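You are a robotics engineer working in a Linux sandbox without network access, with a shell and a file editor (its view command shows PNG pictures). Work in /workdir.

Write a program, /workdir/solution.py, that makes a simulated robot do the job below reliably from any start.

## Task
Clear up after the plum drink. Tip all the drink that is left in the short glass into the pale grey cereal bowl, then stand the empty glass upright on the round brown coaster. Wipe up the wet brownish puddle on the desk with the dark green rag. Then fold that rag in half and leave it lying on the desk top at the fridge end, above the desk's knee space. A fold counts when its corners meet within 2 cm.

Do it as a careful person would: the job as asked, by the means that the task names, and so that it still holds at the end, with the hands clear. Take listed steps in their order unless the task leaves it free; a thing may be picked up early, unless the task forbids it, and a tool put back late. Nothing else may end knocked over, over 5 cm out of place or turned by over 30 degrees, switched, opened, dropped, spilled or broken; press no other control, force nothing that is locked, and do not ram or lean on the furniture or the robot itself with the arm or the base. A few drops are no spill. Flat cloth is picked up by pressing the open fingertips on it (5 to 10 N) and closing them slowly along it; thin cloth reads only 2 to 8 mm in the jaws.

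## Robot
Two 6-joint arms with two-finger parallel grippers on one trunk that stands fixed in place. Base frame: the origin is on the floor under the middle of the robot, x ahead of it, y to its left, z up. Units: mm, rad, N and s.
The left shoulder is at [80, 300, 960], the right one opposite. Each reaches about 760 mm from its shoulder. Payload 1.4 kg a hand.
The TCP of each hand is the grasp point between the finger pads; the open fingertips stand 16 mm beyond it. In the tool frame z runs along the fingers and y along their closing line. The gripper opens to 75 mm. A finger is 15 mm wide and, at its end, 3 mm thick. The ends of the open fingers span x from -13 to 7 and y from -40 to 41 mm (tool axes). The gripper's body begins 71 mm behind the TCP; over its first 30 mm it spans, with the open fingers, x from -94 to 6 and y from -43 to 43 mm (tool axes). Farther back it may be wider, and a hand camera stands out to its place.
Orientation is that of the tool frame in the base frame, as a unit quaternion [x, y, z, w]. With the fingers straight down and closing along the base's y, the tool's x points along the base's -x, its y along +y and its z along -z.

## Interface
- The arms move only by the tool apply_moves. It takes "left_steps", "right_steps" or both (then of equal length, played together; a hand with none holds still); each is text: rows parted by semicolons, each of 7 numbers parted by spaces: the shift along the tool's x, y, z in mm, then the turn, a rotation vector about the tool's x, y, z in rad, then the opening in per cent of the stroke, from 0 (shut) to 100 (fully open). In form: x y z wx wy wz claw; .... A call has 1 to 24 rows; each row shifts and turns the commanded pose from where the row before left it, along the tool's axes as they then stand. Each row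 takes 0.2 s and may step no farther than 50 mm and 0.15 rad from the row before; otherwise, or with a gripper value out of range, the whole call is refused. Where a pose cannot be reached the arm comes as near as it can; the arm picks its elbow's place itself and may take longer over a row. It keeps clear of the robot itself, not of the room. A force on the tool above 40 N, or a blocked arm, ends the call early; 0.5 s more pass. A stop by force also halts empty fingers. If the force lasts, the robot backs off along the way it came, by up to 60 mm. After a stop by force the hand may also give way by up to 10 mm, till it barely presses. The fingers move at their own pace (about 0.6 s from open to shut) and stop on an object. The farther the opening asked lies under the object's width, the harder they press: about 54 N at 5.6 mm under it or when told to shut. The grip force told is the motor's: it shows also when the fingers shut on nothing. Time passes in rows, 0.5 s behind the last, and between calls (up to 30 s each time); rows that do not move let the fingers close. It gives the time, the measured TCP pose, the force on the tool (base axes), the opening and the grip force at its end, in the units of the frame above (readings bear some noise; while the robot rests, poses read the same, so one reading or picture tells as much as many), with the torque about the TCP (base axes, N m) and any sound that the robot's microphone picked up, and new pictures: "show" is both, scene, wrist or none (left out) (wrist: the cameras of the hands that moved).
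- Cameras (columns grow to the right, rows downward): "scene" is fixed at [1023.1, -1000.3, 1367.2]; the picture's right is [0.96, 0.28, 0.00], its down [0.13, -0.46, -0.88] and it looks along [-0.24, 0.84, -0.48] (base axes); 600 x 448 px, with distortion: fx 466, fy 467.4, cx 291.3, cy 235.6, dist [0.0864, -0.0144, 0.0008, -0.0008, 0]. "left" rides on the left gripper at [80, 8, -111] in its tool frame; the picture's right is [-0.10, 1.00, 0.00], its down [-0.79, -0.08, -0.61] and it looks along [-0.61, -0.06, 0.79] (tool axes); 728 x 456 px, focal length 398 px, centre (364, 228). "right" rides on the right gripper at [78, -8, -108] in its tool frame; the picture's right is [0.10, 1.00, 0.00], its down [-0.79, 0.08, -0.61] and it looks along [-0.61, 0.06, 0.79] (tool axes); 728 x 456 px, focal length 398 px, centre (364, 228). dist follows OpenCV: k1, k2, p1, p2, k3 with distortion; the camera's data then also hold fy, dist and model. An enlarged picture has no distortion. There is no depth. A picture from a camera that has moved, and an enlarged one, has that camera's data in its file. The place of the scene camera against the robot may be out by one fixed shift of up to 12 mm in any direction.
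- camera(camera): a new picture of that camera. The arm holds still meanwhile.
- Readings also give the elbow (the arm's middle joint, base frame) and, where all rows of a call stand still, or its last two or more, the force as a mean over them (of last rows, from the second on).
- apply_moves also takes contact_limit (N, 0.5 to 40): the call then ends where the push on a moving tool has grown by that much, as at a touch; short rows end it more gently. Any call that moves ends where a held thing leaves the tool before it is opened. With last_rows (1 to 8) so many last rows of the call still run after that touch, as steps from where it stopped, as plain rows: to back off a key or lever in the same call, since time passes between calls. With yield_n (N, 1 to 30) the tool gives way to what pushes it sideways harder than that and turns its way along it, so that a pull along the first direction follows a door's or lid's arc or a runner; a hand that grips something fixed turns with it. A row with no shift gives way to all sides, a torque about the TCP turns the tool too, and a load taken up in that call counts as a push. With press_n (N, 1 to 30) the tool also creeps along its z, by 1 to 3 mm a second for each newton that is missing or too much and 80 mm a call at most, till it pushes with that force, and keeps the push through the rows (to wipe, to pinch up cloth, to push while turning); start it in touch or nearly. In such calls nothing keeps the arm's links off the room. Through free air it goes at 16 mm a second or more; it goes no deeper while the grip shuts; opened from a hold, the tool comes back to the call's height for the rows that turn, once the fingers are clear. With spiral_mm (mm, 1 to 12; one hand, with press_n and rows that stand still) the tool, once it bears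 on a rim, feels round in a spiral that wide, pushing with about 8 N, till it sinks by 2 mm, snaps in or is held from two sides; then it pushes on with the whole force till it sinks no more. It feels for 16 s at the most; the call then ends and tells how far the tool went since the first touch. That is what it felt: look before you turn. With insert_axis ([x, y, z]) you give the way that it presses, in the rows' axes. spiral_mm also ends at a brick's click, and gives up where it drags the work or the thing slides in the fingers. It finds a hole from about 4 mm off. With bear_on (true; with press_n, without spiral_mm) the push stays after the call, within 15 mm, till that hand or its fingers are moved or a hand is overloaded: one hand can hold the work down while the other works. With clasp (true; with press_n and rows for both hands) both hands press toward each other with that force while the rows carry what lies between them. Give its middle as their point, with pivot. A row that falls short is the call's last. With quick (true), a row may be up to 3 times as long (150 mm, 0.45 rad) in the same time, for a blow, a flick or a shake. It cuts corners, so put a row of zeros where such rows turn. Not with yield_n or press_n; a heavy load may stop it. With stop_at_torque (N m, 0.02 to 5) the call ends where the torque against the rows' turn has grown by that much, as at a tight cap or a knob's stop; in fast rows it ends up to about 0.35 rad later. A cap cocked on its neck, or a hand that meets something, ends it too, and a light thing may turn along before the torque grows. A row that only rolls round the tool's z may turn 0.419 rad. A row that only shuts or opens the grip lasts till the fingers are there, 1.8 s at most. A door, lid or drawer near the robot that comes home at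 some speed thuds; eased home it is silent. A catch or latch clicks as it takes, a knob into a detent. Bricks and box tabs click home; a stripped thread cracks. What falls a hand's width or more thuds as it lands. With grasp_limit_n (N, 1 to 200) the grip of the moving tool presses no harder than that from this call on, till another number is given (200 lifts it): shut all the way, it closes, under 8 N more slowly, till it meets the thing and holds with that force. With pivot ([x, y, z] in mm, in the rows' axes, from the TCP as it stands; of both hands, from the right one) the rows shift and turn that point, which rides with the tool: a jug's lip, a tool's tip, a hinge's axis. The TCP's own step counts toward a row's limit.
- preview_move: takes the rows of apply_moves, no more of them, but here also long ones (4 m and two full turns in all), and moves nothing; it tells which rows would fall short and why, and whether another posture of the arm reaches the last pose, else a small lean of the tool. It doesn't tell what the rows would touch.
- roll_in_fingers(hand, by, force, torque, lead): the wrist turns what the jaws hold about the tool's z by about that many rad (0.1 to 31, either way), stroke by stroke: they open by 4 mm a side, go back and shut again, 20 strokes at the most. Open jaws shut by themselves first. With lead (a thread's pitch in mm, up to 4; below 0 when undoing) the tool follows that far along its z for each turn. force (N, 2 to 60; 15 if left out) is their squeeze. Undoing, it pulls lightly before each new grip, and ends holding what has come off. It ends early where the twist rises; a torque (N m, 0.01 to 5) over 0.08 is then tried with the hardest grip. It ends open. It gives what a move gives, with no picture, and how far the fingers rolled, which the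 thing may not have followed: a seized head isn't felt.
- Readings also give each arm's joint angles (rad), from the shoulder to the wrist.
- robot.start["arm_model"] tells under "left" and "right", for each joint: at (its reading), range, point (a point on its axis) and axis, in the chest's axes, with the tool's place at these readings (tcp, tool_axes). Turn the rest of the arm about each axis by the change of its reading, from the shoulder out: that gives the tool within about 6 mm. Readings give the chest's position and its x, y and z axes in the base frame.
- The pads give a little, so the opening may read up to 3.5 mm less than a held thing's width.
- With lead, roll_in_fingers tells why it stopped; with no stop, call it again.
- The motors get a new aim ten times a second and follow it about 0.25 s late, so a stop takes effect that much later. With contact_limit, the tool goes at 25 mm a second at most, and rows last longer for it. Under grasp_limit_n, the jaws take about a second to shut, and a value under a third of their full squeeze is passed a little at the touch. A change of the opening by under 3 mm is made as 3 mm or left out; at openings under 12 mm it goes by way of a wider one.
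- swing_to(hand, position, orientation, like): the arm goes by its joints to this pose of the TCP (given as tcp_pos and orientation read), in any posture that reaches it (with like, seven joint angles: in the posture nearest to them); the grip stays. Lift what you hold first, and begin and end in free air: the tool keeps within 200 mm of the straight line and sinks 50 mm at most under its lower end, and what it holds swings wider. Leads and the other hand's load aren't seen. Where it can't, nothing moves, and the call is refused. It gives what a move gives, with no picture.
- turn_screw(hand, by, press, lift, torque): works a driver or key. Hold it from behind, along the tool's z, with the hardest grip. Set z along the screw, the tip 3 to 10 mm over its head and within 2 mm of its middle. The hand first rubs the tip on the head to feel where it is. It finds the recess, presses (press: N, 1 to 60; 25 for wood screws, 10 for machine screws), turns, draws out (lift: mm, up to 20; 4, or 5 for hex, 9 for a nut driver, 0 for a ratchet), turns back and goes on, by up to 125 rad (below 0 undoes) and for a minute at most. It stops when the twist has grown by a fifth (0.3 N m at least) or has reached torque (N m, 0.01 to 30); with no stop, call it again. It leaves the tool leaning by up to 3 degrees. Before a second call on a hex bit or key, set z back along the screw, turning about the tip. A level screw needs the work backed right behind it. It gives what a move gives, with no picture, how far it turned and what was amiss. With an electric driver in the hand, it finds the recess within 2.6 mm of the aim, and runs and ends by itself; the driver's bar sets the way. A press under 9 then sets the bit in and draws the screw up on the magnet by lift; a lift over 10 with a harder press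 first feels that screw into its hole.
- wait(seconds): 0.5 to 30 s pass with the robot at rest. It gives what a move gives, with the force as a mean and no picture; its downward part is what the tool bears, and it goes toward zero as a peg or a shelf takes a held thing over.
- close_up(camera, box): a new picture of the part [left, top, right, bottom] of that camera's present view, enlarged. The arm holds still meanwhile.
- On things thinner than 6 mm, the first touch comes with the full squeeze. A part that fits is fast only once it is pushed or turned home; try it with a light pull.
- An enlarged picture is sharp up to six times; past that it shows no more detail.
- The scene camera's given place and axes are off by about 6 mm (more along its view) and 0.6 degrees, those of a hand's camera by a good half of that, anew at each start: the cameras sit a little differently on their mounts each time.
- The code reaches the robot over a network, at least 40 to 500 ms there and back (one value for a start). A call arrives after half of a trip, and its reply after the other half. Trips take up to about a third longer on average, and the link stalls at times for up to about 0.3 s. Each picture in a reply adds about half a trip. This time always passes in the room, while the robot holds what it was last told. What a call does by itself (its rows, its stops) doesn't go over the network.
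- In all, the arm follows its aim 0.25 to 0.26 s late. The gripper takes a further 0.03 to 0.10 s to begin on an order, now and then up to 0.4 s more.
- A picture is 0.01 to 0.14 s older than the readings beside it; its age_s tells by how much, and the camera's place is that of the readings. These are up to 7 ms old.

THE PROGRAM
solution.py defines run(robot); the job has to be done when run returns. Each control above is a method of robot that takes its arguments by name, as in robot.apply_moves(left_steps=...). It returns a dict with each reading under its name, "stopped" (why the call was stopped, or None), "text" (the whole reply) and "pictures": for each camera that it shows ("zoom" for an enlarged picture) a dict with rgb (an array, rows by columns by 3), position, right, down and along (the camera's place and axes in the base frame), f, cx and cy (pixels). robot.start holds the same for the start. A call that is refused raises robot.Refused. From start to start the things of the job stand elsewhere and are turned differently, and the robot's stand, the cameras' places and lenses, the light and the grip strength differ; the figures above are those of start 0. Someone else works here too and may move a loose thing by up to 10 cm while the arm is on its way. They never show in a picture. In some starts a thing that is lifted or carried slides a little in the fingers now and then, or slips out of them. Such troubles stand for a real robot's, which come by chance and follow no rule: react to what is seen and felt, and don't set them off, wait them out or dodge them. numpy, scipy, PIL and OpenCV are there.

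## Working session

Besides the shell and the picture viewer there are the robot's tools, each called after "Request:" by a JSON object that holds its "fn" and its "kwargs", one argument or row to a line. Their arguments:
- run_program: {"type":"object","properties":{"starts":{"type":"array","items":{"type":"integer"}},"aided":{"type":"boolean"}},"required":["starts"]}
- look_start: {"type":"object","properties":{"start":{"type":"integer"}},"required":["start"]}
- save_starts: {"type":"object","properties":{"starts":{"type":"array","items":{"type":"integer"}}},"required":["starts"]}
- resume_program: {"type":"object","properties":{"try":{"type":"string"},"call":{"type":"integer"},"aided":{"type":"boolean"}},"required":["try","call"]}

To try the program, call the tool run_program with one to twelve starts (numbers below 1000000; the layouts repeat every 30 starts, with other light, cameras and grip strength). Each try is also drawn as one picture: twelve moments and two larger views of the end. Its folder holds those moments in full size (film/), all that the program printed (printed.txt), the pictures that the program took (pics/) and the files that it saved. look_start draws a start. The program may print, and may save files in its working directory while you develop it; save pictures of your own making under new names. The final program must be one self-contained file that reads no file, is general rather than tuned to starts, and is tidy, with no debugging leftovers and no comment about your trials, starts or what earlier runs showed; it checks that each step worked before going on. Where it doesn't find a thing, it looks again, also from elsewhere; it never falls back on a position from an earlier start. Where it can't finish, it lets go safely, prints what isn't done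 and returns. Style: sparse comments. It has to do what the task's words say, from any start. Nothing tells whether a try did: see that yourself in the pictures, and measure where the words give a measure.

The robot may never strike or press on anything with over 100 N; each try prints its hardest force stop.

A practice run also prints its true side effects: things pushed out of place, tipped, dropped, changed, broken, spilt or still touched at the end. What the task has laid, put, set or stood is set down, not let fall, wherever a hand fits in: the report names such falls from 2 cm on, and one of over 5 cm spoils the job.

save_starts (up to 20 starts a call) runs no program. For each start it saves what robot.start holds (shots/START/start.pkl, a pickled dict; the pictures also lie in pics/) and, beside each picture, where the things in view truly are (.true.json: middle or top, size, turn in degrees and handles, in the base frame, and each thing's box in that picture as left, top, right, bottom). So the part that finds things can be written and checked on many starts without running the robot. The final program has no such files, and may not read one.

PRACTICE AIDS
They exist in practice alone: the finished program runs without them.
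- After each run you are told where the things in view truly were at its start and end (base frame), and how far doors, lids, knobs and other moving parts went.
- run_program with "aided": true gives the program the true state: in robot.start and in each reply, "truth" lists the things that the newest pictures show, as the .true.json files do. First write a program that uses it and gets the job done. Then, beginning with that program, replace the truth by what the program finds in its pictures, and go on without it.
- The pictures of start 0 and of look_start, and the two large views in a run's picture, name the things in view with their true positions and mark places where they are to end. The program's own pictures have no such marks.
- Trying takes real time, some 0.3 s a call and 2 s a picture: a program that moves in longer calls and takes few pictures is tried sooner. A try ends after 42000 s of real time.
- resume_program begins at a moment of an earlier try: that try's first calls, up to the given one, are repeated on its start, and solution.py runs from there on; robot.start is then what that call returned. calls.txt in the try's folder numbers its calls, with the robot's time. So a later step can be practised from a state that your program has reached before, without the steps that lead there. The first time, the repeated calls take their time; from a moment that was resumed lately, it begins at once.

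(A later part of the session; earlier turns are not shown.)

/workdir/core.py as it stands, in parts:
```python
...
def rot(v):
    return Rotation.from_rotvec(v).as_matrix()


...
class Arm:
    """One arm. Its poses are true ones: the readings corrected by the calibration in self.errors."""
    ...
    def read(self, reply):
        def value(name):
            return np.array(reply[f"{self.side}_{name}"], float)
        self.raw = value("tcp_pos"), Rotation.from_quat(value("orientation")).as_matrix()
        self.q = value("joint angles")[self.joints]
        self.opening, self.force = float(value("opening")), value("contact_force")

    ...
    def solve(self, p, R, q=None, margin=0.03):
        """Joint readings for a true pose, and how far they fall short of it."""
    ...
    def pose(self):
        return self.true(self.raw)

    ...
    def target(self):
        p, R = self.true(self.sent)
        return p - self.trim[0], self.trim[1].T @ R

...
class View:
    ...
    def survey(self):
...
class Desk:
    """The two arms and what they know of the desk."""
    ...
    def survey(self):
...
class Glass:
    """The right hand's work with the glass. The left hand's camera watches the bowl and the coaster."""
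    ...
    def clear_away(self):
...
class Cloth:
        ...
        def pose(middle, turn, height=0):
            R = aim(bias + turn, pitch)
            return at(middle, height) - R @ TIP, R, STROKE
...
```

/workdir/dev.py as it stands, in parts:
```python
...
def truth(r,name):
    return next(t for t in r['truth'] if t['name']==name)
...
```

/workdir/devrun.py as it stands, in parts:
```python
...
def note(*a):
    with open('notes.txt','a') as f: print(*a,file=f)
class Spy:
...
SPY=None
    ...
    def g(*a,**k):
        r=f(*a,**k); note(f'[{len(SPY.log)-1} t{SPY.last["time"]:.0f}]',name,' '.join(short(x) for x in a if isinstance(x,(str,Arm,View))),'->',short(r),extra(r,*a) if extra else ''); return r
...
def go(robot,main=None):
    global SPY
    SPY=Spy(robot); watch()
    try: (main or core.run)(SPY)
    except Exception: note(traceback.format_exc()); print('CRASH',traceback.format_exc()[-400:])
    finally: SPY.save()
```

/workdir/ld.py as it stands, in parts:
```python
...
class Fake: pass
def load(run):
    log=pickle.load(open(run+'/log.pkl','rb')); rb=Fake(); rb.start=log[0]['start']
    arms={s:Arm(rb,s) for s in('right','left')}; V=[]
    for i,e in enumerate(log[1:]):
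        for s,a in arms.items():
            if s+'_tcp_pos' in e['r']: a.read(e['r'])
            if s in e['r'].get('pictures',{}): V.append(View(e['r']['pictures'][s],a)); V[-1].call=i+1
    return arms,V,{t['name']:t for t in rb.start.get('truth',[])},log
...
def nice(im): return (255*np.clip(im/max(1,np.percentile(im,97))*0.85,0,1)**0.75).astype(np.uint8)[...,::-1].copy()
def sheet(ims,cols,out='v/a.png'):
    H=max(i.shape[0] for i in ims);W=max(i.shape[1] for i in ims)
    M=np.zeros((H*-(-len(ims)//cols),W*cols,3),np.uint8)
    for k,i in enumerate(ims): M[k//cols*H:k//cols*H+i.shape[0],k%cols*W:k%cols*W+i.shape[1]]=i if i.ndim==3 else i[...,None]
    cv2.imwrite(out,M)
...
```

```bash
cd /workdir; cat replay.py; echo; cat t38.py; cat runs/031_start141/printed.txt; ls runs/031_start141/pics | head -80
```

```text
"""dev: feed the logged replies of an earlier run to the code, then go on with the real robot"""
import pickle
class Replay:
    def __init__(s,robot,run,n):
        s.r,s.n,s.k=robot,n,0; s.Refused=robot.Refused
        s.old=pickle.load(open(f'/workdir/runs/{run}/log.pkl','rb'))[:n+1]; s.start=s.old[0]['start']
    def __getattr__(s,name):
        def f(**kw):
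            s.k+=1
            if s.k>s.n: return getattr(s.r,name)(**kw)
            e=s.old[s.k]; assert e['call']==name,(s.k,name,e['call']); return e['r']
        return f

from ld import *
import json
def layout(n):
    T={t['name']:np.array(t['centre']) for t in json.load(open(f'shots/{n}/pics/000_scene.true.json'))['things'] if 'centre' in t}
    return [T.get(k) for k in('short glass','cereal bowl','coaster')]
if __name__=='__main__':
  S=np.array([60,-300,0]); rows=[]
  for n in range(30):
    G,B,C=layout(n)
    if G is None or B is None or C is None: print(n,'hidden'); continue
    u=unit((G-S)*[1,1,0]); w=np.cross(UP,u)
    rows.append((int(length((G-S)[:2])),n,int(length((B-S)[:2])),'bowl',int((B-G)@u),int((B-G)@w),'coa',int((C-G)@u),int((C-G)@w),'c-b',int(length((C-B)[:2]))))
  for k,r in enumerate(sorted(rows)): print(*r,end='\n' if k%3==2 else '  |  ')
000_left.json
000_left.png
000_right.json
000_right.png
000_scene.json
000_scene.png
003_right.json
003_right.png
004_left.json
004_left.png
007_right.json
007_right.png
008_left.json
008_left.png
010_right.json
010_right.png
011_left.json
011_left.png
014_right.json
014_right.png
015_left.json
015_left.png
017_right.json
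017_right.png
018_left.json
018_left.png
021_right.json
021_right.png
022_left.json
022_left.png
024_right.json
024_right.png
025_left.json
025_left.png
029_right.json
029_right.png
036_right.json
036_right.png
049_right.json
049_right.png
051_left.json
051_left.png
057_right.json
057_right.png
058_left.json
058_left.png
065_right.json
065_right.png
069_left.json
069_left.png
071_right.json
071_right.png
072_left.json
072_left.png
076_right.json
076_right.png
083_right.json
083_right.png
084_right.json
084_right.png
088_left.json
088_left.png
091_left.json
091_left.png
102_left.json
102_left.png
105_left.json
105_left.png
107_left.json
107_left.png
117_left.json
117_left.png
120_left.json
120_left.png
128_left.json
128_left.png
130_left.json
130_left.png
136_right.json
136_right.png
```

```bash
cd /workdir; ls runs/031_start141/film runs/031_start147/film; cat runs/031_start141/pics/000_scene.json | head -c 800; cat t69.py; cat ld.py
```

```text
runs/031_start141/film:
00_0s.png
01_20s.png
02_50s.png
03_67s.png
04_93s.png
05_107s.png
06_126s.png
07_143s.png
08_173s.png
09_207s.png
10_232s.png
11_262s.png

runs/031_start147/film:
00_0s.png
01_24s.png
02_57s.png
03_77s.png
04_94s.png
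05_113s.png
06_146s.png
07_176s.png
08_214s.png
09_251s.png
10_296s.png
11_349s.png
{"position": [838.8, -1086.5, 1215.3], "right": [0.9996, 0.0285, 0.0], "down": [0.0083, -0.2902, -0.9569], "along": [-0.0273, 0.9565, -0.2903], "f": 553.3, "cx": 291.3, "cy": 235.6, "fy": 555.0, "dist": [0.0864, -0.0144, 0.0008, -0.0008, 0], "model": "radial", "age_s": 0.094}import sys,glob,cv2,numpy as np
from ld import sheet,nice
ims=[]
for p in sys.argv[1:]:
  for run in sorted(glob.glob(f'runs/{p}*')):
    im=cv2.imread(run+'/film.png')
    if im is None: continue
    im=im[600:,640:]; im=nice(im[...,::-1].astype(np.float32)); im=cv2.resize(im,None,fx=.66,fy=.66,interpolation=cv2.INTER_AREA)
    cv2.putText(im,run[5:],(4,14),0,.5,(0,0,255),1); ims.append(im)
sheet(ims,3)
import pickle,sys,time
from core import *
import core
np.set_printoptions(suppress=True,linewidth=200)
class Fake: pass
def load(run):
    log=pickle.load(open(run+'/log.pkl','rb')); rb=Fake(); rb.start=log[0]['start']
    arms={s:Arm(rb,s) for s in('right','left')}; V=[]
    for i,e in enumerate(log[1:]):
        for s,a in arms.items():
            if s+'_tcp_pos' in e['r']: a.read(e['r'])
            if s in e['r'].get('pictures',{}): V.append(View(e['r']['pictures'][s],a)); V[-1].call=i+1
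    return arms,V,{t['name']:t for t in rb.start.get('truth',[])},log
def load2(run):
    log=pickle.load(open(run+'/log.pkl','rb')); rb=Fake(); rb.start=log[0]['start']
    arms={s:Arm(rb,s) for s in('right','left')}; V=[]
    for s,a in arms.items(): a.errors=log[0]['errors'][s]
    T={}
    for i,e in enumerate(log[1:]):
        T=dict(T,**{t['name']:t for t in e['r'].get('truth') or []})
        for s,a in arms.items():
            if s+'_tcp_pos' in e['r']: a.read(e['r'])
            if s in e['r'].get('pictures',{}): V.append(View(e['r']['pictures'][s],a)); V[-1].call=i+1; V[-1].T=T
    return arms,V,log
def top(view,img,x0=420,x1=760,y0=-120,y1=340,z=0,s=1.5):
    """top view: up = +x, left = +y"""
    xs=np.arange(x1,x0,-1/s); ys=np.arange(y1,y0,-1/s)
    G=np.dstack([np.repeat(xs[:,None],len(ys),1),np.repeat(ys[None],len(xs),0),np.full((len(xs),len(ys)),DESK+z)])
    return sample(img,view.px(G))
def nice(im): return (255*np.clip(im/max(1,np.percentile(im,97))*0.85,0,1)**0.75).astype(np.uint8)[...,::-1].copy()
def sheet(ims,cols,out='v/a.png'):
    H=max(i.shape[0] for i in ims);W=max(i.shape[1] for i in ims)
    M=np.zeros((H*-(-len(ims)//cols),W*cols,3),np.uint8)
    for k,i in enumerate(ims): M[k//cols*H:k//cols*H+i.shape[0],k%cols*W:k%cols*W+i.shape[1]]=i if i.ndim==3 else i[...,None]
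    cv2.imwrite(out,M)
def pics(run,calls,side=None,scale=.6):
    arms,V,log=load2(run); out=[]
    for v in V:
        if v.call in calls and side in(None,v.arm.side):
            im=cv2.resize(nice(v.rgb)[::-1,::-1],None,fx=scale,fy=scale); cv2.putText(im,f'{run[-7:]} {v.call}',(4,14),0,.5,(0,0,255),1); out.append(im)
    return out
def calls(run,a,b):
    log=pickle.load(open(run+'/log.pkl','rb'))
    for i in range(a,b+1):
        e=log[i]; r=e['r']
        if e['call']!='apply_moves': print(i,e['call'],e['kw']); continue
        for s in('right','left'):
            if s+'_steps' in e['kw']:
                R=Rotation.from_quat(r[s+'_orientation']).as_matrix()
                print(i,s[0],len(e['kw'][s+'_steps'].split(';')),'t',r['time'],r[s+'_tcp_pos'],'h/p',round(bearing(R[:,2])),round(np.degrees(np.arcsin(-R[2,2]))),'F',r[s+'_contact_force'],'o',r[s+'_opening'],r[s+'_grasp_force'],(r['stopped'] or '')[:40],[ (k,r[k]) for k in r if 'sound' in k])
```

```bash
cd /workdir; python3 - <<'P'
import cv2,glob,numpy as np
from ld import sheet,nice
for s in (141,147):
    f=sorted(glob.glob(f'runs/031_start{s}/film/*.png')); print(cv2.imread(f[0]).shape)
ims=[]
for s in (141,147):
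    f=sorted(glob.glob(f'runs/031_start{s}/film/*.png'))
    for k in (0,4,5,6):
        ims.append(nice(cv2.imread(f[k])[...,::-1].astype(np.float32)))
sheet(ims,4)
P
```

```text
(400, 640, 3)
(400, 640, 3)
```

View /workdir/v/a.png

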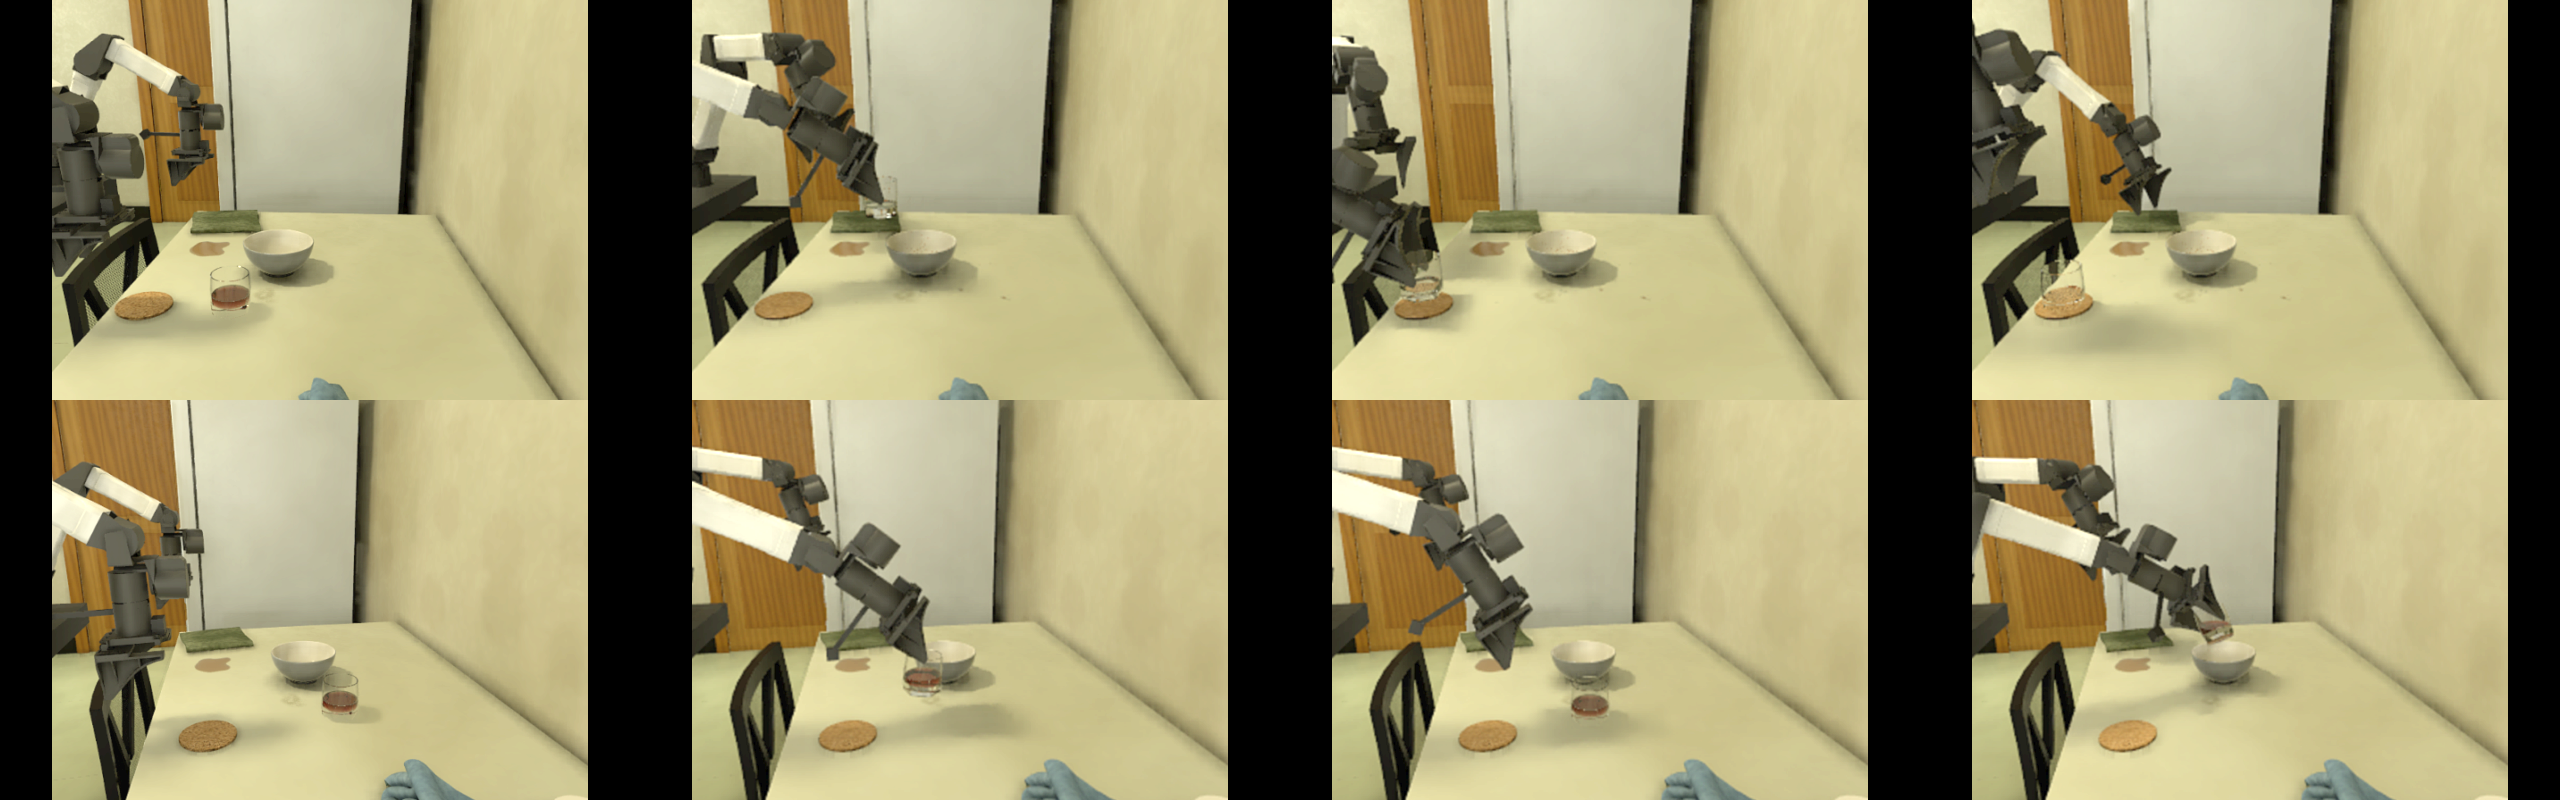

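```bash
cd /workdir; cat > poury.py <<'P'
"""pour diagnosis"""
import sys; sys.path.insert(0,'/workdir')
import devrun, core
from core import *
from devrun import note
class Done(Exception): pass
def bowl(g,tag):
    g.desk.robot.camera(camera='scene'); a=g.arm
    note(tag,len(devrun.SPY.log)-1,'BOWL',devrun.SPY.truth['cereal bowl']['centre'],'glass',devrun.SPY.truth['short glass']['centre'],'off',a.pose[0]-a.target[0],'trim',a.trim[0],'elbow',round(a.q[2],2))
class G(Glass):
    def still_there(self,kind,seen):
        bowl(self,'pre'); return Glass.still_there(self,kind,seen)
    def withdraw(self,*a):
        bowl(self,'poured'); Glass.withdraw(self,*a); bowl(self,'withdrawn')
    def stand(self): raise Done
def job(robot,cls=G):
    desk=Desk(robot); g=cls(desk); desk.survey(); bowl(g,'start')
    try: g.clear_away()
    except Done: pass
P
cat > solution.py <<'P'
import sys; sys.path.insert(0,'/workdir')
import devrun, poury
def run(robot): devrun.go(robot,poury.job)
P
```

```text
(no output)
```

Request:
{"fn": "run_program", "kwargs": {
  "starts": [141,147,143],
  "aided": true
}}

```text
start 141: the program ran to its end; ended at 90 s after 50 calls; force stops 0; side effects: glass is still touched; picture: runs/032_start141/film.png
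truly, at the start (base frame, mm): short glass middle [663.0, -280.0, 816.0], turned -119.0 degrees; cereal bowl middle [731.0, -104.0, 814.0], turned 102.0 degrees; coaster middle [503.0, -271.0, 783.0], turned 105.0 degrees; green rag middle [553.0, 209.0, 787.0], its own corners [[446.0, 281.0, 783.0], [449.0, 266.0, 790.0], [626.0, 300.0, 790.0], [625.0, 303.0, 783.0]], 53% lying open; desk top fridge end top [790.0, -90.0, 780.0], turned -90.0 degrees; wide desk drawer middle [652.0, -76.0, 670.0], slid to 0.0 (shut 0.0, open 340.0)
truly, at the end (base frame, mm): short glass middle [653.0, -128.0, 951.0], turned -105.0 degrees; cereal bowl middle [736.0, -104.0, 814.0], turned 103.0 degrees; coaster middle [503.0, -271.0, 783.0], turned 105.0 degrees; green rag middle [553.0, 209.0, 787.0], its own corners [[446.0, 281.0, 783.0], [449.0, 266.0, 790.0], [626.0, 300.0, 790.0], [625.0, 303.0, 783.0]], 53% lying open; desk top fridge end top [790.0, -90.0, 780.0], turned -90.0 degrees; wide desk drawer middle [652.0, -76.0, 670.0], slid to 0.0 (shut 0.0, open 340.0)
truly, parts that move: wide desk drawer slides from 0 (shut) to 340 (open) mm: 0 at the start, 0 to 0 on the way, 0 at the end; top desk drawer slides from 0 (shut) to 340 (open) mm: 0 at the start, 0 to 0 on the way, 0 at the end; chair seat turns from 0 (shut) to 360 (open) degrees: 0 at the start, 0 to 0 on the way, 0 at the end

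start 147: the program ran to its end; ended at 124 s after 62 calls; force stops 0; side effects: glass is still touched; picture: runs/032_start147/film.png
truly, at the start (base frame, mm): short glass middle [800.0, -295.0, 816.0], turned -93.0 degrees; cereal bowl middle [759.0, -110.0, 814.0], turned 91.0 degrees; coaster middle [550.0, -333.0, 783.0], turned -30.0 degrees; green rag middle [553.0, 209.0, 787.0], its own corners [[446.0, 281.0, 783.0], [449.0, 266.0, 790.0], [626.0, 300.0, 790.0], [625.0, 303.0, 783.0]], 53% lying open; desk top fridge end top [790.0, -90.0, 780.0], turned -90.0 degrees; wide desk drawer middle [652.0, -76.0, 670.0], slid to 0.0 (shut 0.0, open 340.0)
truly, at the end (base frame, mm): short glass middle [684.0, -133.0, 954.0], turned -79.0 degrees; cereal bowl middle [765.0, -110.0, 814.0], turned 91.0 degrees; coaster middle [550.0, -333.0, 783.0], turned -30.0 degrees; green rag middle [553.0, 209.0, 787.0], its own corners [[446.0, 281.0, 783.0], [449.0, 266.0, 790.0], [626.0, 300.0, 790.0], [625.0, 303.0, 783.0]], 53% lying open; wide desk drawer middle [652.0, -76.0, 670.0], slid to 0.0 (shut 0.0, open 340.0)
truly, parts that move: wide desk drawer slides from 0 (shut) to 340 (open) mm: 0 at the start, 0 to 0 on the way, 0 at the end

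start 143: the program ran to its end; ended at 97 s after 49 calls; force stops 0; side effects: glass is still touched; picture: runs/032_start143/film.png
truly, at the start (base frame, mm): short glass middle [702.0, -304.0, 816.0], turned 9.0 degrees; cereal bowl middle [783.0, -132.0, 814.0], turned 40.0 degrees; coaster middle [522.0, -287.0, 783.0], turned 131.0 degrees; green rag middle [553.0, 209.0, 787.0], its own corners [[446.0, 281.0, 783.0], [449.0, 266.0, 790.0], [626.0, 300.0, 790.0], [625.0, 303.0, 783.0]], 53% lying open; desk top fridge end top [790.0, -90.0, 780.0], turned -90.0 degrees; wide desk drawer middle [652.0, -76.0, 670.0], slid to 0.0 (shut 0.0, open 340.0)
truly, at the end (base frame, mm): short glass middle [696.0, -155.0, 949.0], turned 18.0 degrees; cereal bowl middle [787.0, -132.0, 814.0], turned 40.0 degrees; coaster middle [522.0, -287.0, 783.0], turned 131.0 degrees; green rag middle [553.0, 209.0, 787.0], its own corners [[446.0, 281.0, 783.0], [449.0, 266.0, 790.0], [626.0, 300.0, 790.0], [625.0, 303.0, 783.0]], 53% lying open; desk top fridge end top [790.0, -90.0, 780.0], turned -90.0 degrees; wide desk drawer middle [652.0, -76.0, 670.0], slid to 0.0 (shut 0.0, open 340.0)
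truly, parts that move: wide desk drawer slides from 0 (shut) to 340 (open) mm: 0 at the start, 0 to 0 on the way, 0 at the end
```

```bash
cd /workdir; cp core.py solution.py; for s in 141 147 143; do echo == $s; grep -E "BOWL|way_to|STOP|REACH|SOUND" runs/032_start$s/notes.txt | cut -c1-260; done
```

```text
== 141
start 24 BOWL [731.0, -104.0, 814.0] glass [663.0, -280.0, 816.0] off [ 0.9  1.  -4.6] trim [0. 0. 0.] elbow 1.38
[38 t68] way_to_pour  -> (0,list9) open 68.8 trim [10.7  1.1 31.9] mouth [-33.5   0.5  -7.3] foot [ 663.2 -280.2  891.9] full True true [ 661.3 -281.3  926. ] tilt 1
pre 43 BOWL [731.0, -104.0, 814.0] glass [699.0, -148.0, 930.0] off [ 0.1 -1.2  3.1] trim [ 8.9 -1.4 17.9] elbow 0.97
poured 47 BOWL [736.0, -104.0, 814.0] glass [753.0, -119.0, 945.0] off [11.6 -4.8 -4.6] trim [ 8.9 -1.4 17.9] elbow 1.22
withdrawn 49 BOWL [736.0, -104.0, 814.0] glass [653.0, -128.0, 951.0] off [ 4.3 -4.2 -7.6] trim [ 8.9 -1.4 17.9] elbow 1.28
== 147
start 24 BOWL [759.0, -110.0, 814.0] glass [800.0, -295.0, 816.0] off [ 1.   3.1 -6.1] trim [0. 0. 0.] elbow 1.41
[49 t98] way_to_pour  -> (0,list9) open 69.3 trim [ 6.3  0.2 26. ] mouth [-32.7   0.5  -9.3] foot [ 696.7 -295.3  890. ] full True true [ 697.5 -297.4  923. ] tilt 2
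pre 55 BOWL [759.0, -110.0, 814.0] glass [736.0, -149.0, 930.0] off [ 1.9 -0.1  1.9] trim [ 9.8 -0.4 22.1] elbow 0.94
poured 59 BOWL [765.0, -110.0, 814.0] glass [784.0, -122.0, 946.0] off [12.4 -2.  -1.7] trim [ 9.8 -0.4 22.1] elbow 0.94
withdrawn 61 BOWL [765.0, -110.0, 814.0] glass [684.0, -133.0, 954.0] off [ 5.9 -4.7 -5. ] trim [ 9.8 -0.4 22.1] elbow 1.08
== 143
start 24 BOWL [783.0, -132.0, 814.0] glass [702.0, -304.0, 816.0] off [-0.6  1.  -5.3] trim [0. 0. 0.] elbow 1.38
[38 t74] way_to_pour  -> (10,list9) open 69.4 trim [ 9.1 -1.3 34.1] mouth [-33.6   0.  -11.1] foot [ 701.3 -307.9  898.5] full True true [ 699.9 -309.5  931. ] tilt 0
pre 42 BOWL [783.0, -132.0, 814.0] glass [747.0, -171.0, 932.0] off [-0.2  0.   3.4] trim [ 9.3 -2.  19.3] elbow 0.96
poured 46 BOWL [787.0, -132.0, 814.0] glass [795.0, -148.0, 949.0] off [11.  -3.3 -3.7] trim [ 9.3 -2.  19.3] elbow 0.81
withdrawn 48 BOWL [787.0, -132.0, 814.0] glass [696.0, -155.0, 949.0] off [ 3.9 -3.9 -8.8] trim [ 9.3 -2.  19.3] elbow 1.02
```

```bash
cd /workdir; tail -8 runs/032_start141/calls.txt; python3 - <<'P'
import pickle
log=pickle.load(open('runs/032_start141/log.pkl','rb'))
for i in range(42,len(log)):
    e=log[i]; print(i,e['call'],{k:(len(v.split(';')) if 'steps' in k else v) for k,v in e['kw'].items()}, e['r'].get('time'))
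print(log[46]['kw']['right_steps'].replace(';','\n'))
P
cat > solution.py <<'P'
import pickle
def run(robot):
    log=pickle.load(open('/workdir/runs/032_start141/log.pkl','rb'))
    rows=log[46]['kw']['right_steps'].split(';')
    r=robot.apply_moves(right_steps=';'.join(rows[:14]))
P
```

```text
43 77.1 s camera
44 77.2 s camera
45 83.0 s apply_moves
46 84.4 s apply_moves
47 84.5 s camera
48 89.7 s apply_moves
49 89.8 s camera
50 90.0 s camera
42 camera {'camera': 'right'} None
43 camera {'camera': 'scene'} None
44 camera {'camera': 'left'} None
45 apply_moves {'right_steps': 24} 83.0
46 apply_moves {'right_steps': 4} 84.4
47 camera {'camera': 'scene'} None
48 apply_moves {'right_steps': 23} 89.7
49 camera {'camera': 'scene'} None
50 camera {'camera': 'right'} None
0.0000 0.0000 0.0000 0.0000 0.0000 0.0000 0.0000
0.0000 0.0000 0.0000 0.0000 0.0000 0.0000 0.0000
0.0000 0.0000 0.0000 0.0000 0.0000 0.0000 0.0000
0.0000 0.0000 0.0000 0.0000 0.0000 0.0000 0.0000
```

```bash
cd /workdir; python3 - <<'P'
import pickle
log=pickle.load(open('runs/032_start141/log.pkl','rb'))
print(log[45]['kw']['right_steps'].replace(';','\n'))
P
sed -i 's/log\[46\]/log[45]/' solution.py
```

```text
-4.5892 -9.1101 15.5298 0.0110 -0.0102 -0.1298 0.0000
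-3.1727 -8.0513 15.5923 0.0186 -0.0133 -0.1263 0.0000
-3.7228 -6.0313 15.6023 0.0264 -0.0143 -0.1217 0.0000
-1.7115 0.0663 6.7598 0.0132 -0.0051 -0.1249 0.0000
-1.3437 2.6498 3.1796 0.0082 -0.0020 -0.1276 0.0000
-2.4834 0.9324 1.8506 0.0122 -0.0014 -0.1270 0.0000
-3.3997 -0.1015 0.8555 0.0555 0.0002 -0.1153 0.0000
-3.7631 -0.0896 0.0705 0.0619 0.0072 -0.1110 0.0000
-4.0555 -0.2482 -0.7384 0.0663 0.0152 -0.1067 0.0000
-4.2898 -0.5819 -1.5334 0.0694 0.0239 -0.1038 0.0000
-0.9825 -7.1426 -4.0062 0.0990 0.0435 -0.0598 0.0000
2.2958 -10.3540 -3.6289 0.1144 0.0553 -0.0094 0.0000
3.1528 -11.4024 -1.9820 0.1144 0.0562 -0.0016 0.0000
0.0000 0.0000 0.0000 0.0000 0.0000 0.0000 0.0000
0.0000 0.0000 0.0000 0.0000 0.0000 0.0000 0.0000
0.0000 0.0000 0.0000 0.0000 0.0000 0.0000 0.0000
0.0000 0.0000 0.0000 0.0000 0.0000 0.0000 0.0000
0.0000 0.0000 0.0000 0.0000 0.0000 0.0000 0.0000
0.0000 0.0000 0.0000 0.0000 0.0000 0.0000 0.0000
0.0000 0.0000 0.0000 0.0000 0.0000 0.0000 0.0000
0.0000 0.0000 0.0000 0.0000 0.0000 0.0000 0.0000
0.0000 0.0000 0.0000 0.0000 0.0000 0.0000 0.0000
0.0000 0.0000 0.0000 0.0000 0.0000 0.0000 0.0000
0.0000 0.0000 0.0000 0.0000 0.0000 0.0000 0.0000
```

Request:
{"fn": "resume_program", "kwargs": {
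  "try": "032_start141",
  "call": 44,
  "aided": true
}}

```text
start 141: the program ran to its end; ended at 81 s after 1 calls; force stops 0; side effects: glass tipped; glass is still touched; picture: runs/033_start141/film.png
truly, at the start (base frame, mm): short glass middle [663.0, -280.0, 816.0], turned -119.0 degrees; cereal bowl middle [731.0, -104.0, 814.0], turned 102.0 degrees; coaster middle [503.0, -271.0, 783.0], turned 105.0 degrees; green rag middle [553.0, 209.0, 787.0], its own corners [[446.0, 281.0, 783.0], [449.0, 266.0, 790.0], [626.0, 300.0, 790.0], [625.0, 303.0, 783.0]], 53% lying open; desk top fridge end top [790.0, -90.0, 780.0], turned -90.0 degrees; wide desk drawer middle [652.0, -76.0, 670.0], slid to 0.0 (shut 0.0, open 340.0)
truly, at the end (base frame, mm): short glass middle [753.0, -119.0, 945.0], turned -178.0 degrees; cereal bowl middle [734.0, -104.0, 814.0], turned 102.0 degrees; coaster middle [503.0, -271.0, 783.0], turned 105.0 degrees; green rag middle [553.0, 209.0, 787.0], its own corners [[446.0, 281.0, 783.0], [449.0, 266.0, 790.0], [626.0, 300.0, 790.0], [625.0, 303.0, 783.0]], 53% lying open; desk top fridge end top [790.0, -90.0, 780.0], turned -90.0 degrees; wide desk drawer middle [652.0, -76.0, 670.0], slid to 0.0 (shut 0.0, open 340.0)
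truly, parts that move: wide desk drawer slides from 0 (shut) to 340 (open) mm: 0 at the start, 0 to 0 on the way, 0 at the end; top desk drawer slides from 0 (shut) to 340 (open) mm: 0 at the start, 0 to 0 on the way, 0 at the end; chair seat turns from 0 (shut) to 360 (open) degrees: 0 at the start, 0 to 0 on the way, 0 at the end
```

```bash
cd /workdir; cp core.py solution.py; ls runs/033_start141/film; python3 - <<'P'
import cv2,glob,numpy as np
from ld import sheet,nice
f=sorted(glob.glob('runs/033_start141/film/*.png'))
sheet([cv2.resize(nice(cv2.imread(x)[...,::-1].astype(np.float32))[100:300,140:360],None,fx=2,fy=2,interpolation=cv2.INTER_CUBIC) for x in f],4)
P
```

```text
00_0s.png
01_7s.png
02_13s.png
03_20s.png
04_47s.png
05_53s.png
06_53s.png
07_59s.png
08_65s.png
09_74s.png
10_81s.png
11_81s.png
```

View /workdir/v/a.png

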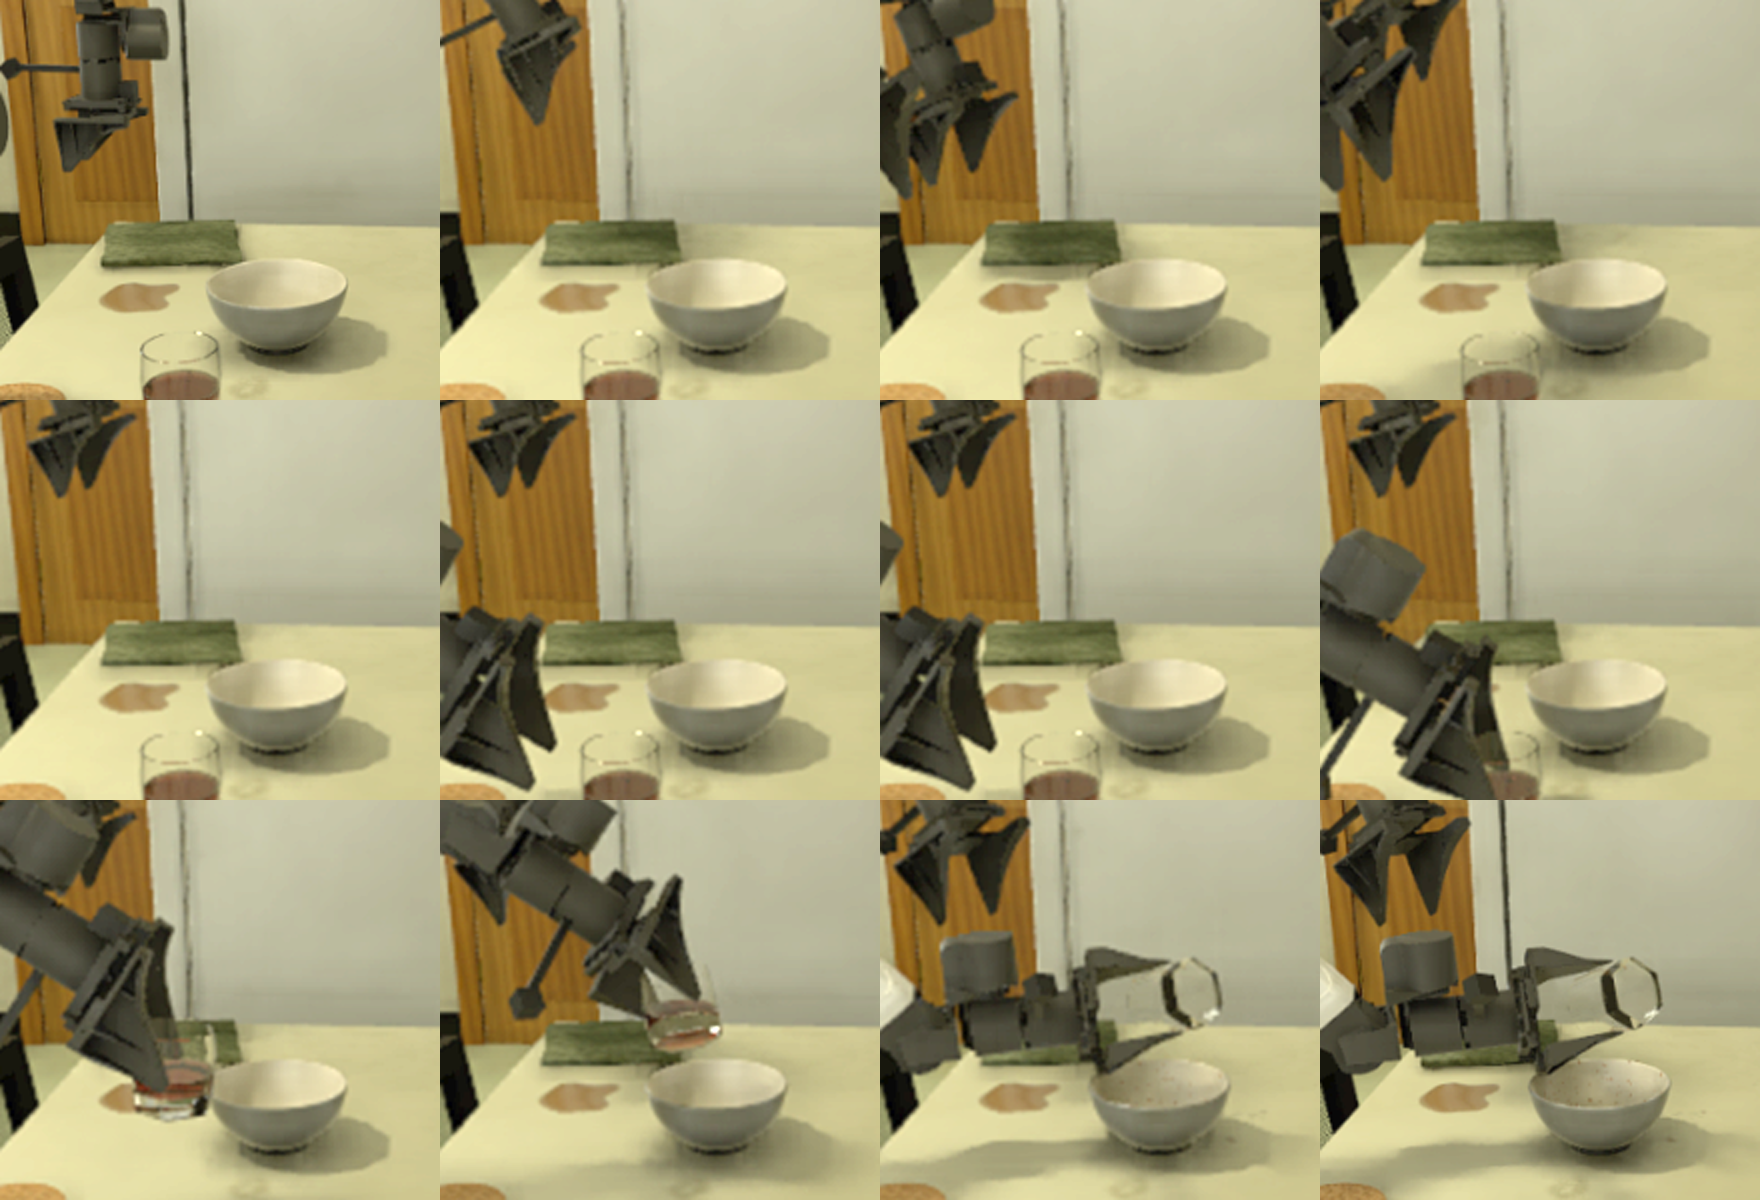

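```bash
cd /workdir; cat > solution.py <<'P'
import pickle
def run(robot):
    log=pickle.load(open('/workdir/runs/032_start141/log.pkl','rb'))
    rows=log[45]['kw']['right_steps'].split(';')
    for a,b in ((0,5),(5,8),(8,10),(10,11),(11,12),(12,13)):
        r=robot.apply_moves(right_steps=';'.join(rows[a:b]),show='scene')
        print(b,[t['centre'] for t in r['truth'] if t['name']=='cereal bowl'],r['right_tcp_pos'],r['right_contact_force'])
P
```

```text
(no output)
```

Request:
{"fn": "resume_program", "kwargs": {
  "try": "032_start141",
  "call": 44,
  "aided": true
}}

```text
start 141: the program ran to its end; ended at 84 s after 6 calls; force stops 0; side effects: glass tipped; glass is still touched; picture: runs/034_start141/film.png
truly, at the start (base frame, mm): short glass middle [663.0, -280.0, 816.0], turned -119.0 degrees; cereal bowl middle [731.0, -104.0, 814.0], turned 102.0 degrees; coaster middle [503.0, -271.0, 783.0], turned 105.0 degrees; green rag middle [553.0, 209.0, 787.0], its own corners [[446.0, 281.0, 783.0], [449.0, 266.0, 790.0], [626.0, 300.0, 790.0], [625.0, 303.0, 783.0]], 53% lying open; desk top fridge end top [790.0, -90.0, 780.0], turned -90.0 degrees; wide desk drawer middle [652.0, -76.0, 670.0], slid to 0.0 (shut 0.0, open 340.0)
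truly, at the end (base frame, mm): short glass middle [752.0, -117.0, 945.0], turned -178.0 degrees; cereal bowl middle [734.0, -104.0, 814.0], turned 102.0 degrees; coaster middle [503.0, -271.0, 783.0], turned 105.0 degrees; green rag middle [553.0, 209.0, 787.0], its own corners [[446.0, 281.0, 783.0], [449.0, 266.0, 790.0], [626.0, 300.0, 790.0], [625.0, 303.0, 783.0]], 53% lying open; desk top fridge end top [790.0, -90.0, 780.0], turned -90.0 degrees; wide desk drawer middle [652.0, -76.0, 670.0], slid to 0.0 (shut 0.0, open 340.0)
truly, parts that move: wide desk drawer slides from 0 (shut) to 340 (open) mm: 0 at the start, 0 to 0 on the way, 0 at the end
5 [[731.0, -104.0, 814.0]] [754.1, -144.5, 917.4] [9.2, 2.4, -0.1]
8 [[731.0, -104.0, 814.0]] [753.4, -135.5, 889.6] [1.9, 1.2, -3.4]
10 [[734.0, -104.0, 814.0]] [753.6, -123.7, 910.1] [0.5, -0.4, 0.0]
11 [[734.0, -104.0, 814.0]] [752.0, -121.2, 926.8] [-5.3, -2.8, 1.3]
12 [[734.0, -104.0, 814.0]] [751.1, -121.3, 935.9] [2.1, -0.9, 0.5]
13 [[734.0, -104.0, 814.0]] [748.2, -119.4, 940.0] [-9.9, -3.6, 3.6]
```

```bash
cd /workdir; cp core.py solution.py; cat > t73.py <<'P'
from ld import *
np.set_printoptions(precision=2)
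log=pickle.load(open('runs/032_start141/log.pkl','rb'))
rb=Fake(); rb.start=log[0]['start']; a=Arm(rb,'right'); a.errors=log[0]['errors']['right']
p,R=a.raw
for i,e in enumerate(log[1:46],1):
    t=e['kw'].get('right_steps')
    if not t: continue
    for k,row in enumerate(t.split(';')):
        r=np.array(row.split(),float); p=p+R@r[:3]; R=R@rot(r[3:6])
        if i==45 and k<13 or i==41:
            er=a.errors; a.errors=er*0; q=a.solve(p,R,q if k else a.q)[0]; a.errors=er
            print(i,k+1,p,q)
    a.read(e['r'])
    if i>38: print('read',i,a.raw[0],a.q,'true',a.pose[0],'cmd',p)
print(np.degrees(a.errors[:6]),a.errors[6:9])
P
python3 t73.py
```

```text
read 39 [ 694.3 -151.7  943.7] [ 0.28  0.9   0.94  0.38  1.59 -0.76] true [ 693.16 -152.3   949.3 ] cmd [ 703.63 -152.59  961.13]
read 40 [ 694.3 -151.7  943.6] [ 0.28  0.9   0.94  0.38  1.59 -0.76] true [ 693.16 -152.3   949.2 ] cmd [ 703.63 -152.59  961.13]
41 1 [ 702.65 -153.82  954.16] [ 0.27  0.9   0.95  0.33  1.59 -0.78]
41 2 [ 701.67 -155.05  947.19] [ 0.27  0.9   0.96  0.32  1.58 -0.78]
41 3 [ 701.67 -155.05  947.19] [ 0.27  0.9   0.96  0.32  1.58 -0.78]
read 41 [ 692.5 -155.3  932.8] [ 0.27  0.91  0.97  0.36  1.57 -0.77] true [ 691.45 -155.92  938.37] cmd [ 701.67 -155.05  947.19]
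45 1 [ 720.15 -153.46  946.17] [ 0.27  0.98  0.84  0.35  1.58 -0.91]
45 2 [ 737.75 -151.26  944.25] [ 0.27  1.07  0.71  0.36  1.58 -1.03]
45 3 [ 754.08 -146.73  941.72] [ 0.28  1.16  0.59  0.37  1.58 -1.15]
45 4 [ 759.56 -143.6   938.75] [ 0.28  1.17  0.61  0.32  1.59 -1.27]
45 5 [ 760.62 -141.2   935.28] [ 0.29  1.15  0.69  0.26  1.59 -1.4 ]
45 6 [ 761.24 -138.34  933.9 ] [ 0.29  1.13  0.76  0.19  1.6  -1.52]
45 7 [ 761.17 -134.84  933.67] [ 0.3   1.09  0.9   0.04  1.6  -1.64]
45 8 [ 760.16 -131.22  933.45] [ 0.3   1.07  1.01 -0.12  1.61 -1.75]
45 9 [ 758.24 -127.57  933.24] [ 0.31  1.07  1.1  -0.28  1.61 -1.86]
45 10 [ 755.5  -123.9   933.07] [ 0.31  1.08  1.17 -0.43  1.61 -1.96]
45 11 [ 752.25 -120.96  940.06] [ 0.32  1.1   1.22 -0.61  1.62 -2.02]
45 12 [ 749.53 -119.08  950.77] [ 0.32  1.14  1.24 -0.79  1.62 -2.03]
45 13 [ 747.16 -117.3   962.39] [ 0.33  1.2   1.21 -0.94  1.62 -2.03]
read 45 [ 749.3 -121.4  940.1] [ 0.32  1.2   1.22 -0.88  1.62 -2.04] true [ 743.51 -124.11  947.71] cmd [ 747.16 -117.3   962.39]
[ 0.03 -0.18  0.04 -1.58 -0.72  0.8 ] [-4.82 -4.68 -0.26]
```

```bash
cd /workdir; cat > t74.py <<'P'
from ld import *
import glob
np.set_printoptions(precision=3)
for run in sorted(glob.glob('runs/032*'))+sorted(glob.glob('runs/028*')):
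    log=pickle.load(open(run+'/log.pkl','rb'))
    rb=Fake(); rb.start=log[0]['start']; a=Arm(rb,'right')
    p,R=a.raw; q=a.q; state=np.zeros(6); D=[]
    for i,e in enumerate(log[1:75],1):
        t=e['kw'].get('right_steps')
        if not t: continue
        for row in t.split(';'):
            r=np.array(row.split(),float)
            if not r[:6].any(): continue
            p=p+R@r[:3]; R=R@rot(r[3:6]); q2=a.solve(p,R,q,margin=0)[0]; state=np.clip(state+(q2-q)/0.025,-1,1); q=q2
        a.read(e['r'])
        if e['r']['stopped'] or any('out of reach' in k for k in e['r']): p,R=a.raw; continue
        if a.raw[0][2]>880 and a.raw[0][0]>560: D.append(np.r_[state,q-a.q])
    D=np.array(D); out=[]
    for j in range(6):
        A=np.c_[np.ones(len(D)),D[:,j]]; c=np.linalg.lstsq(A,D[:,6+j],rcond=None)[0]; out.append(f'{1e3*c[0]:5.0f}{1e3*c[1]:4.0f} ±{1e3*np.std(A@c-D[:,6+j]):2.0f}')
    print(run[5:],len(D),' |'.join(out))
P
python3 t74.py
```

```text
032_start141 9    -2   7 ± 3 |  -18  13 ± 2 |  -11  10 ± 4 |  -41  11 ± 7 |    2   2 ± 2 |   -6   7 ± 2
032_start143 8    -3   5 ± 3 |  -16  24 ± 5 |   -7  19 ±17 |  -43   5 ± 4 |   -5   9 ± 2 |   -4   7 ± 2
032_start147 13    -3   4 ± 3 |  -14  13 ± 9 |   -8   6 ± 7 |  -27  21 ±16 |   -3   3 ± 4 |   -3   4 ± 3
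028_start100 9    -1   0 ± 3 |  -14  20 ± 2 |  -14   2 ±10 |  -44   9 ±17 |   -2   5 ± 3 |   -7   6 ± 4
028_start103 14    -1   2 ± 2 |  -22  19 ± 7 |   -4   6 ± 6 |  -47  11 ±15 |   -4   4 ± 3 |   -2   7 ± 3
028_start54 9    -0   1 ± 2 |  -16  16 ± 4 |  -14  13 ± 7 |  -43  11 ± 7 |   -2   1 ± 3 |   -5   6 ± 4
028_start56 13     1   2 ± 2 |  -16  16 ± 8 |   -7   8 ± 8 |  -32  16 ±16 |   -1   3 ± 2 |   -5   8 ± 2
028_start93 11    -1   3 ± 3 |  -19  17 ± 5 |  -10  12 ± 8 |  -44  15 ± 7 |   -6   4 ± 4 |   -4   7 ± 3
028_start98 12     2  -0 ± 2 |  -12  17 ± 9 |   -7  14 ±13 |  -36  14 ±19 |   -0  -0 ± 2 |   -3   7 ± 3
```

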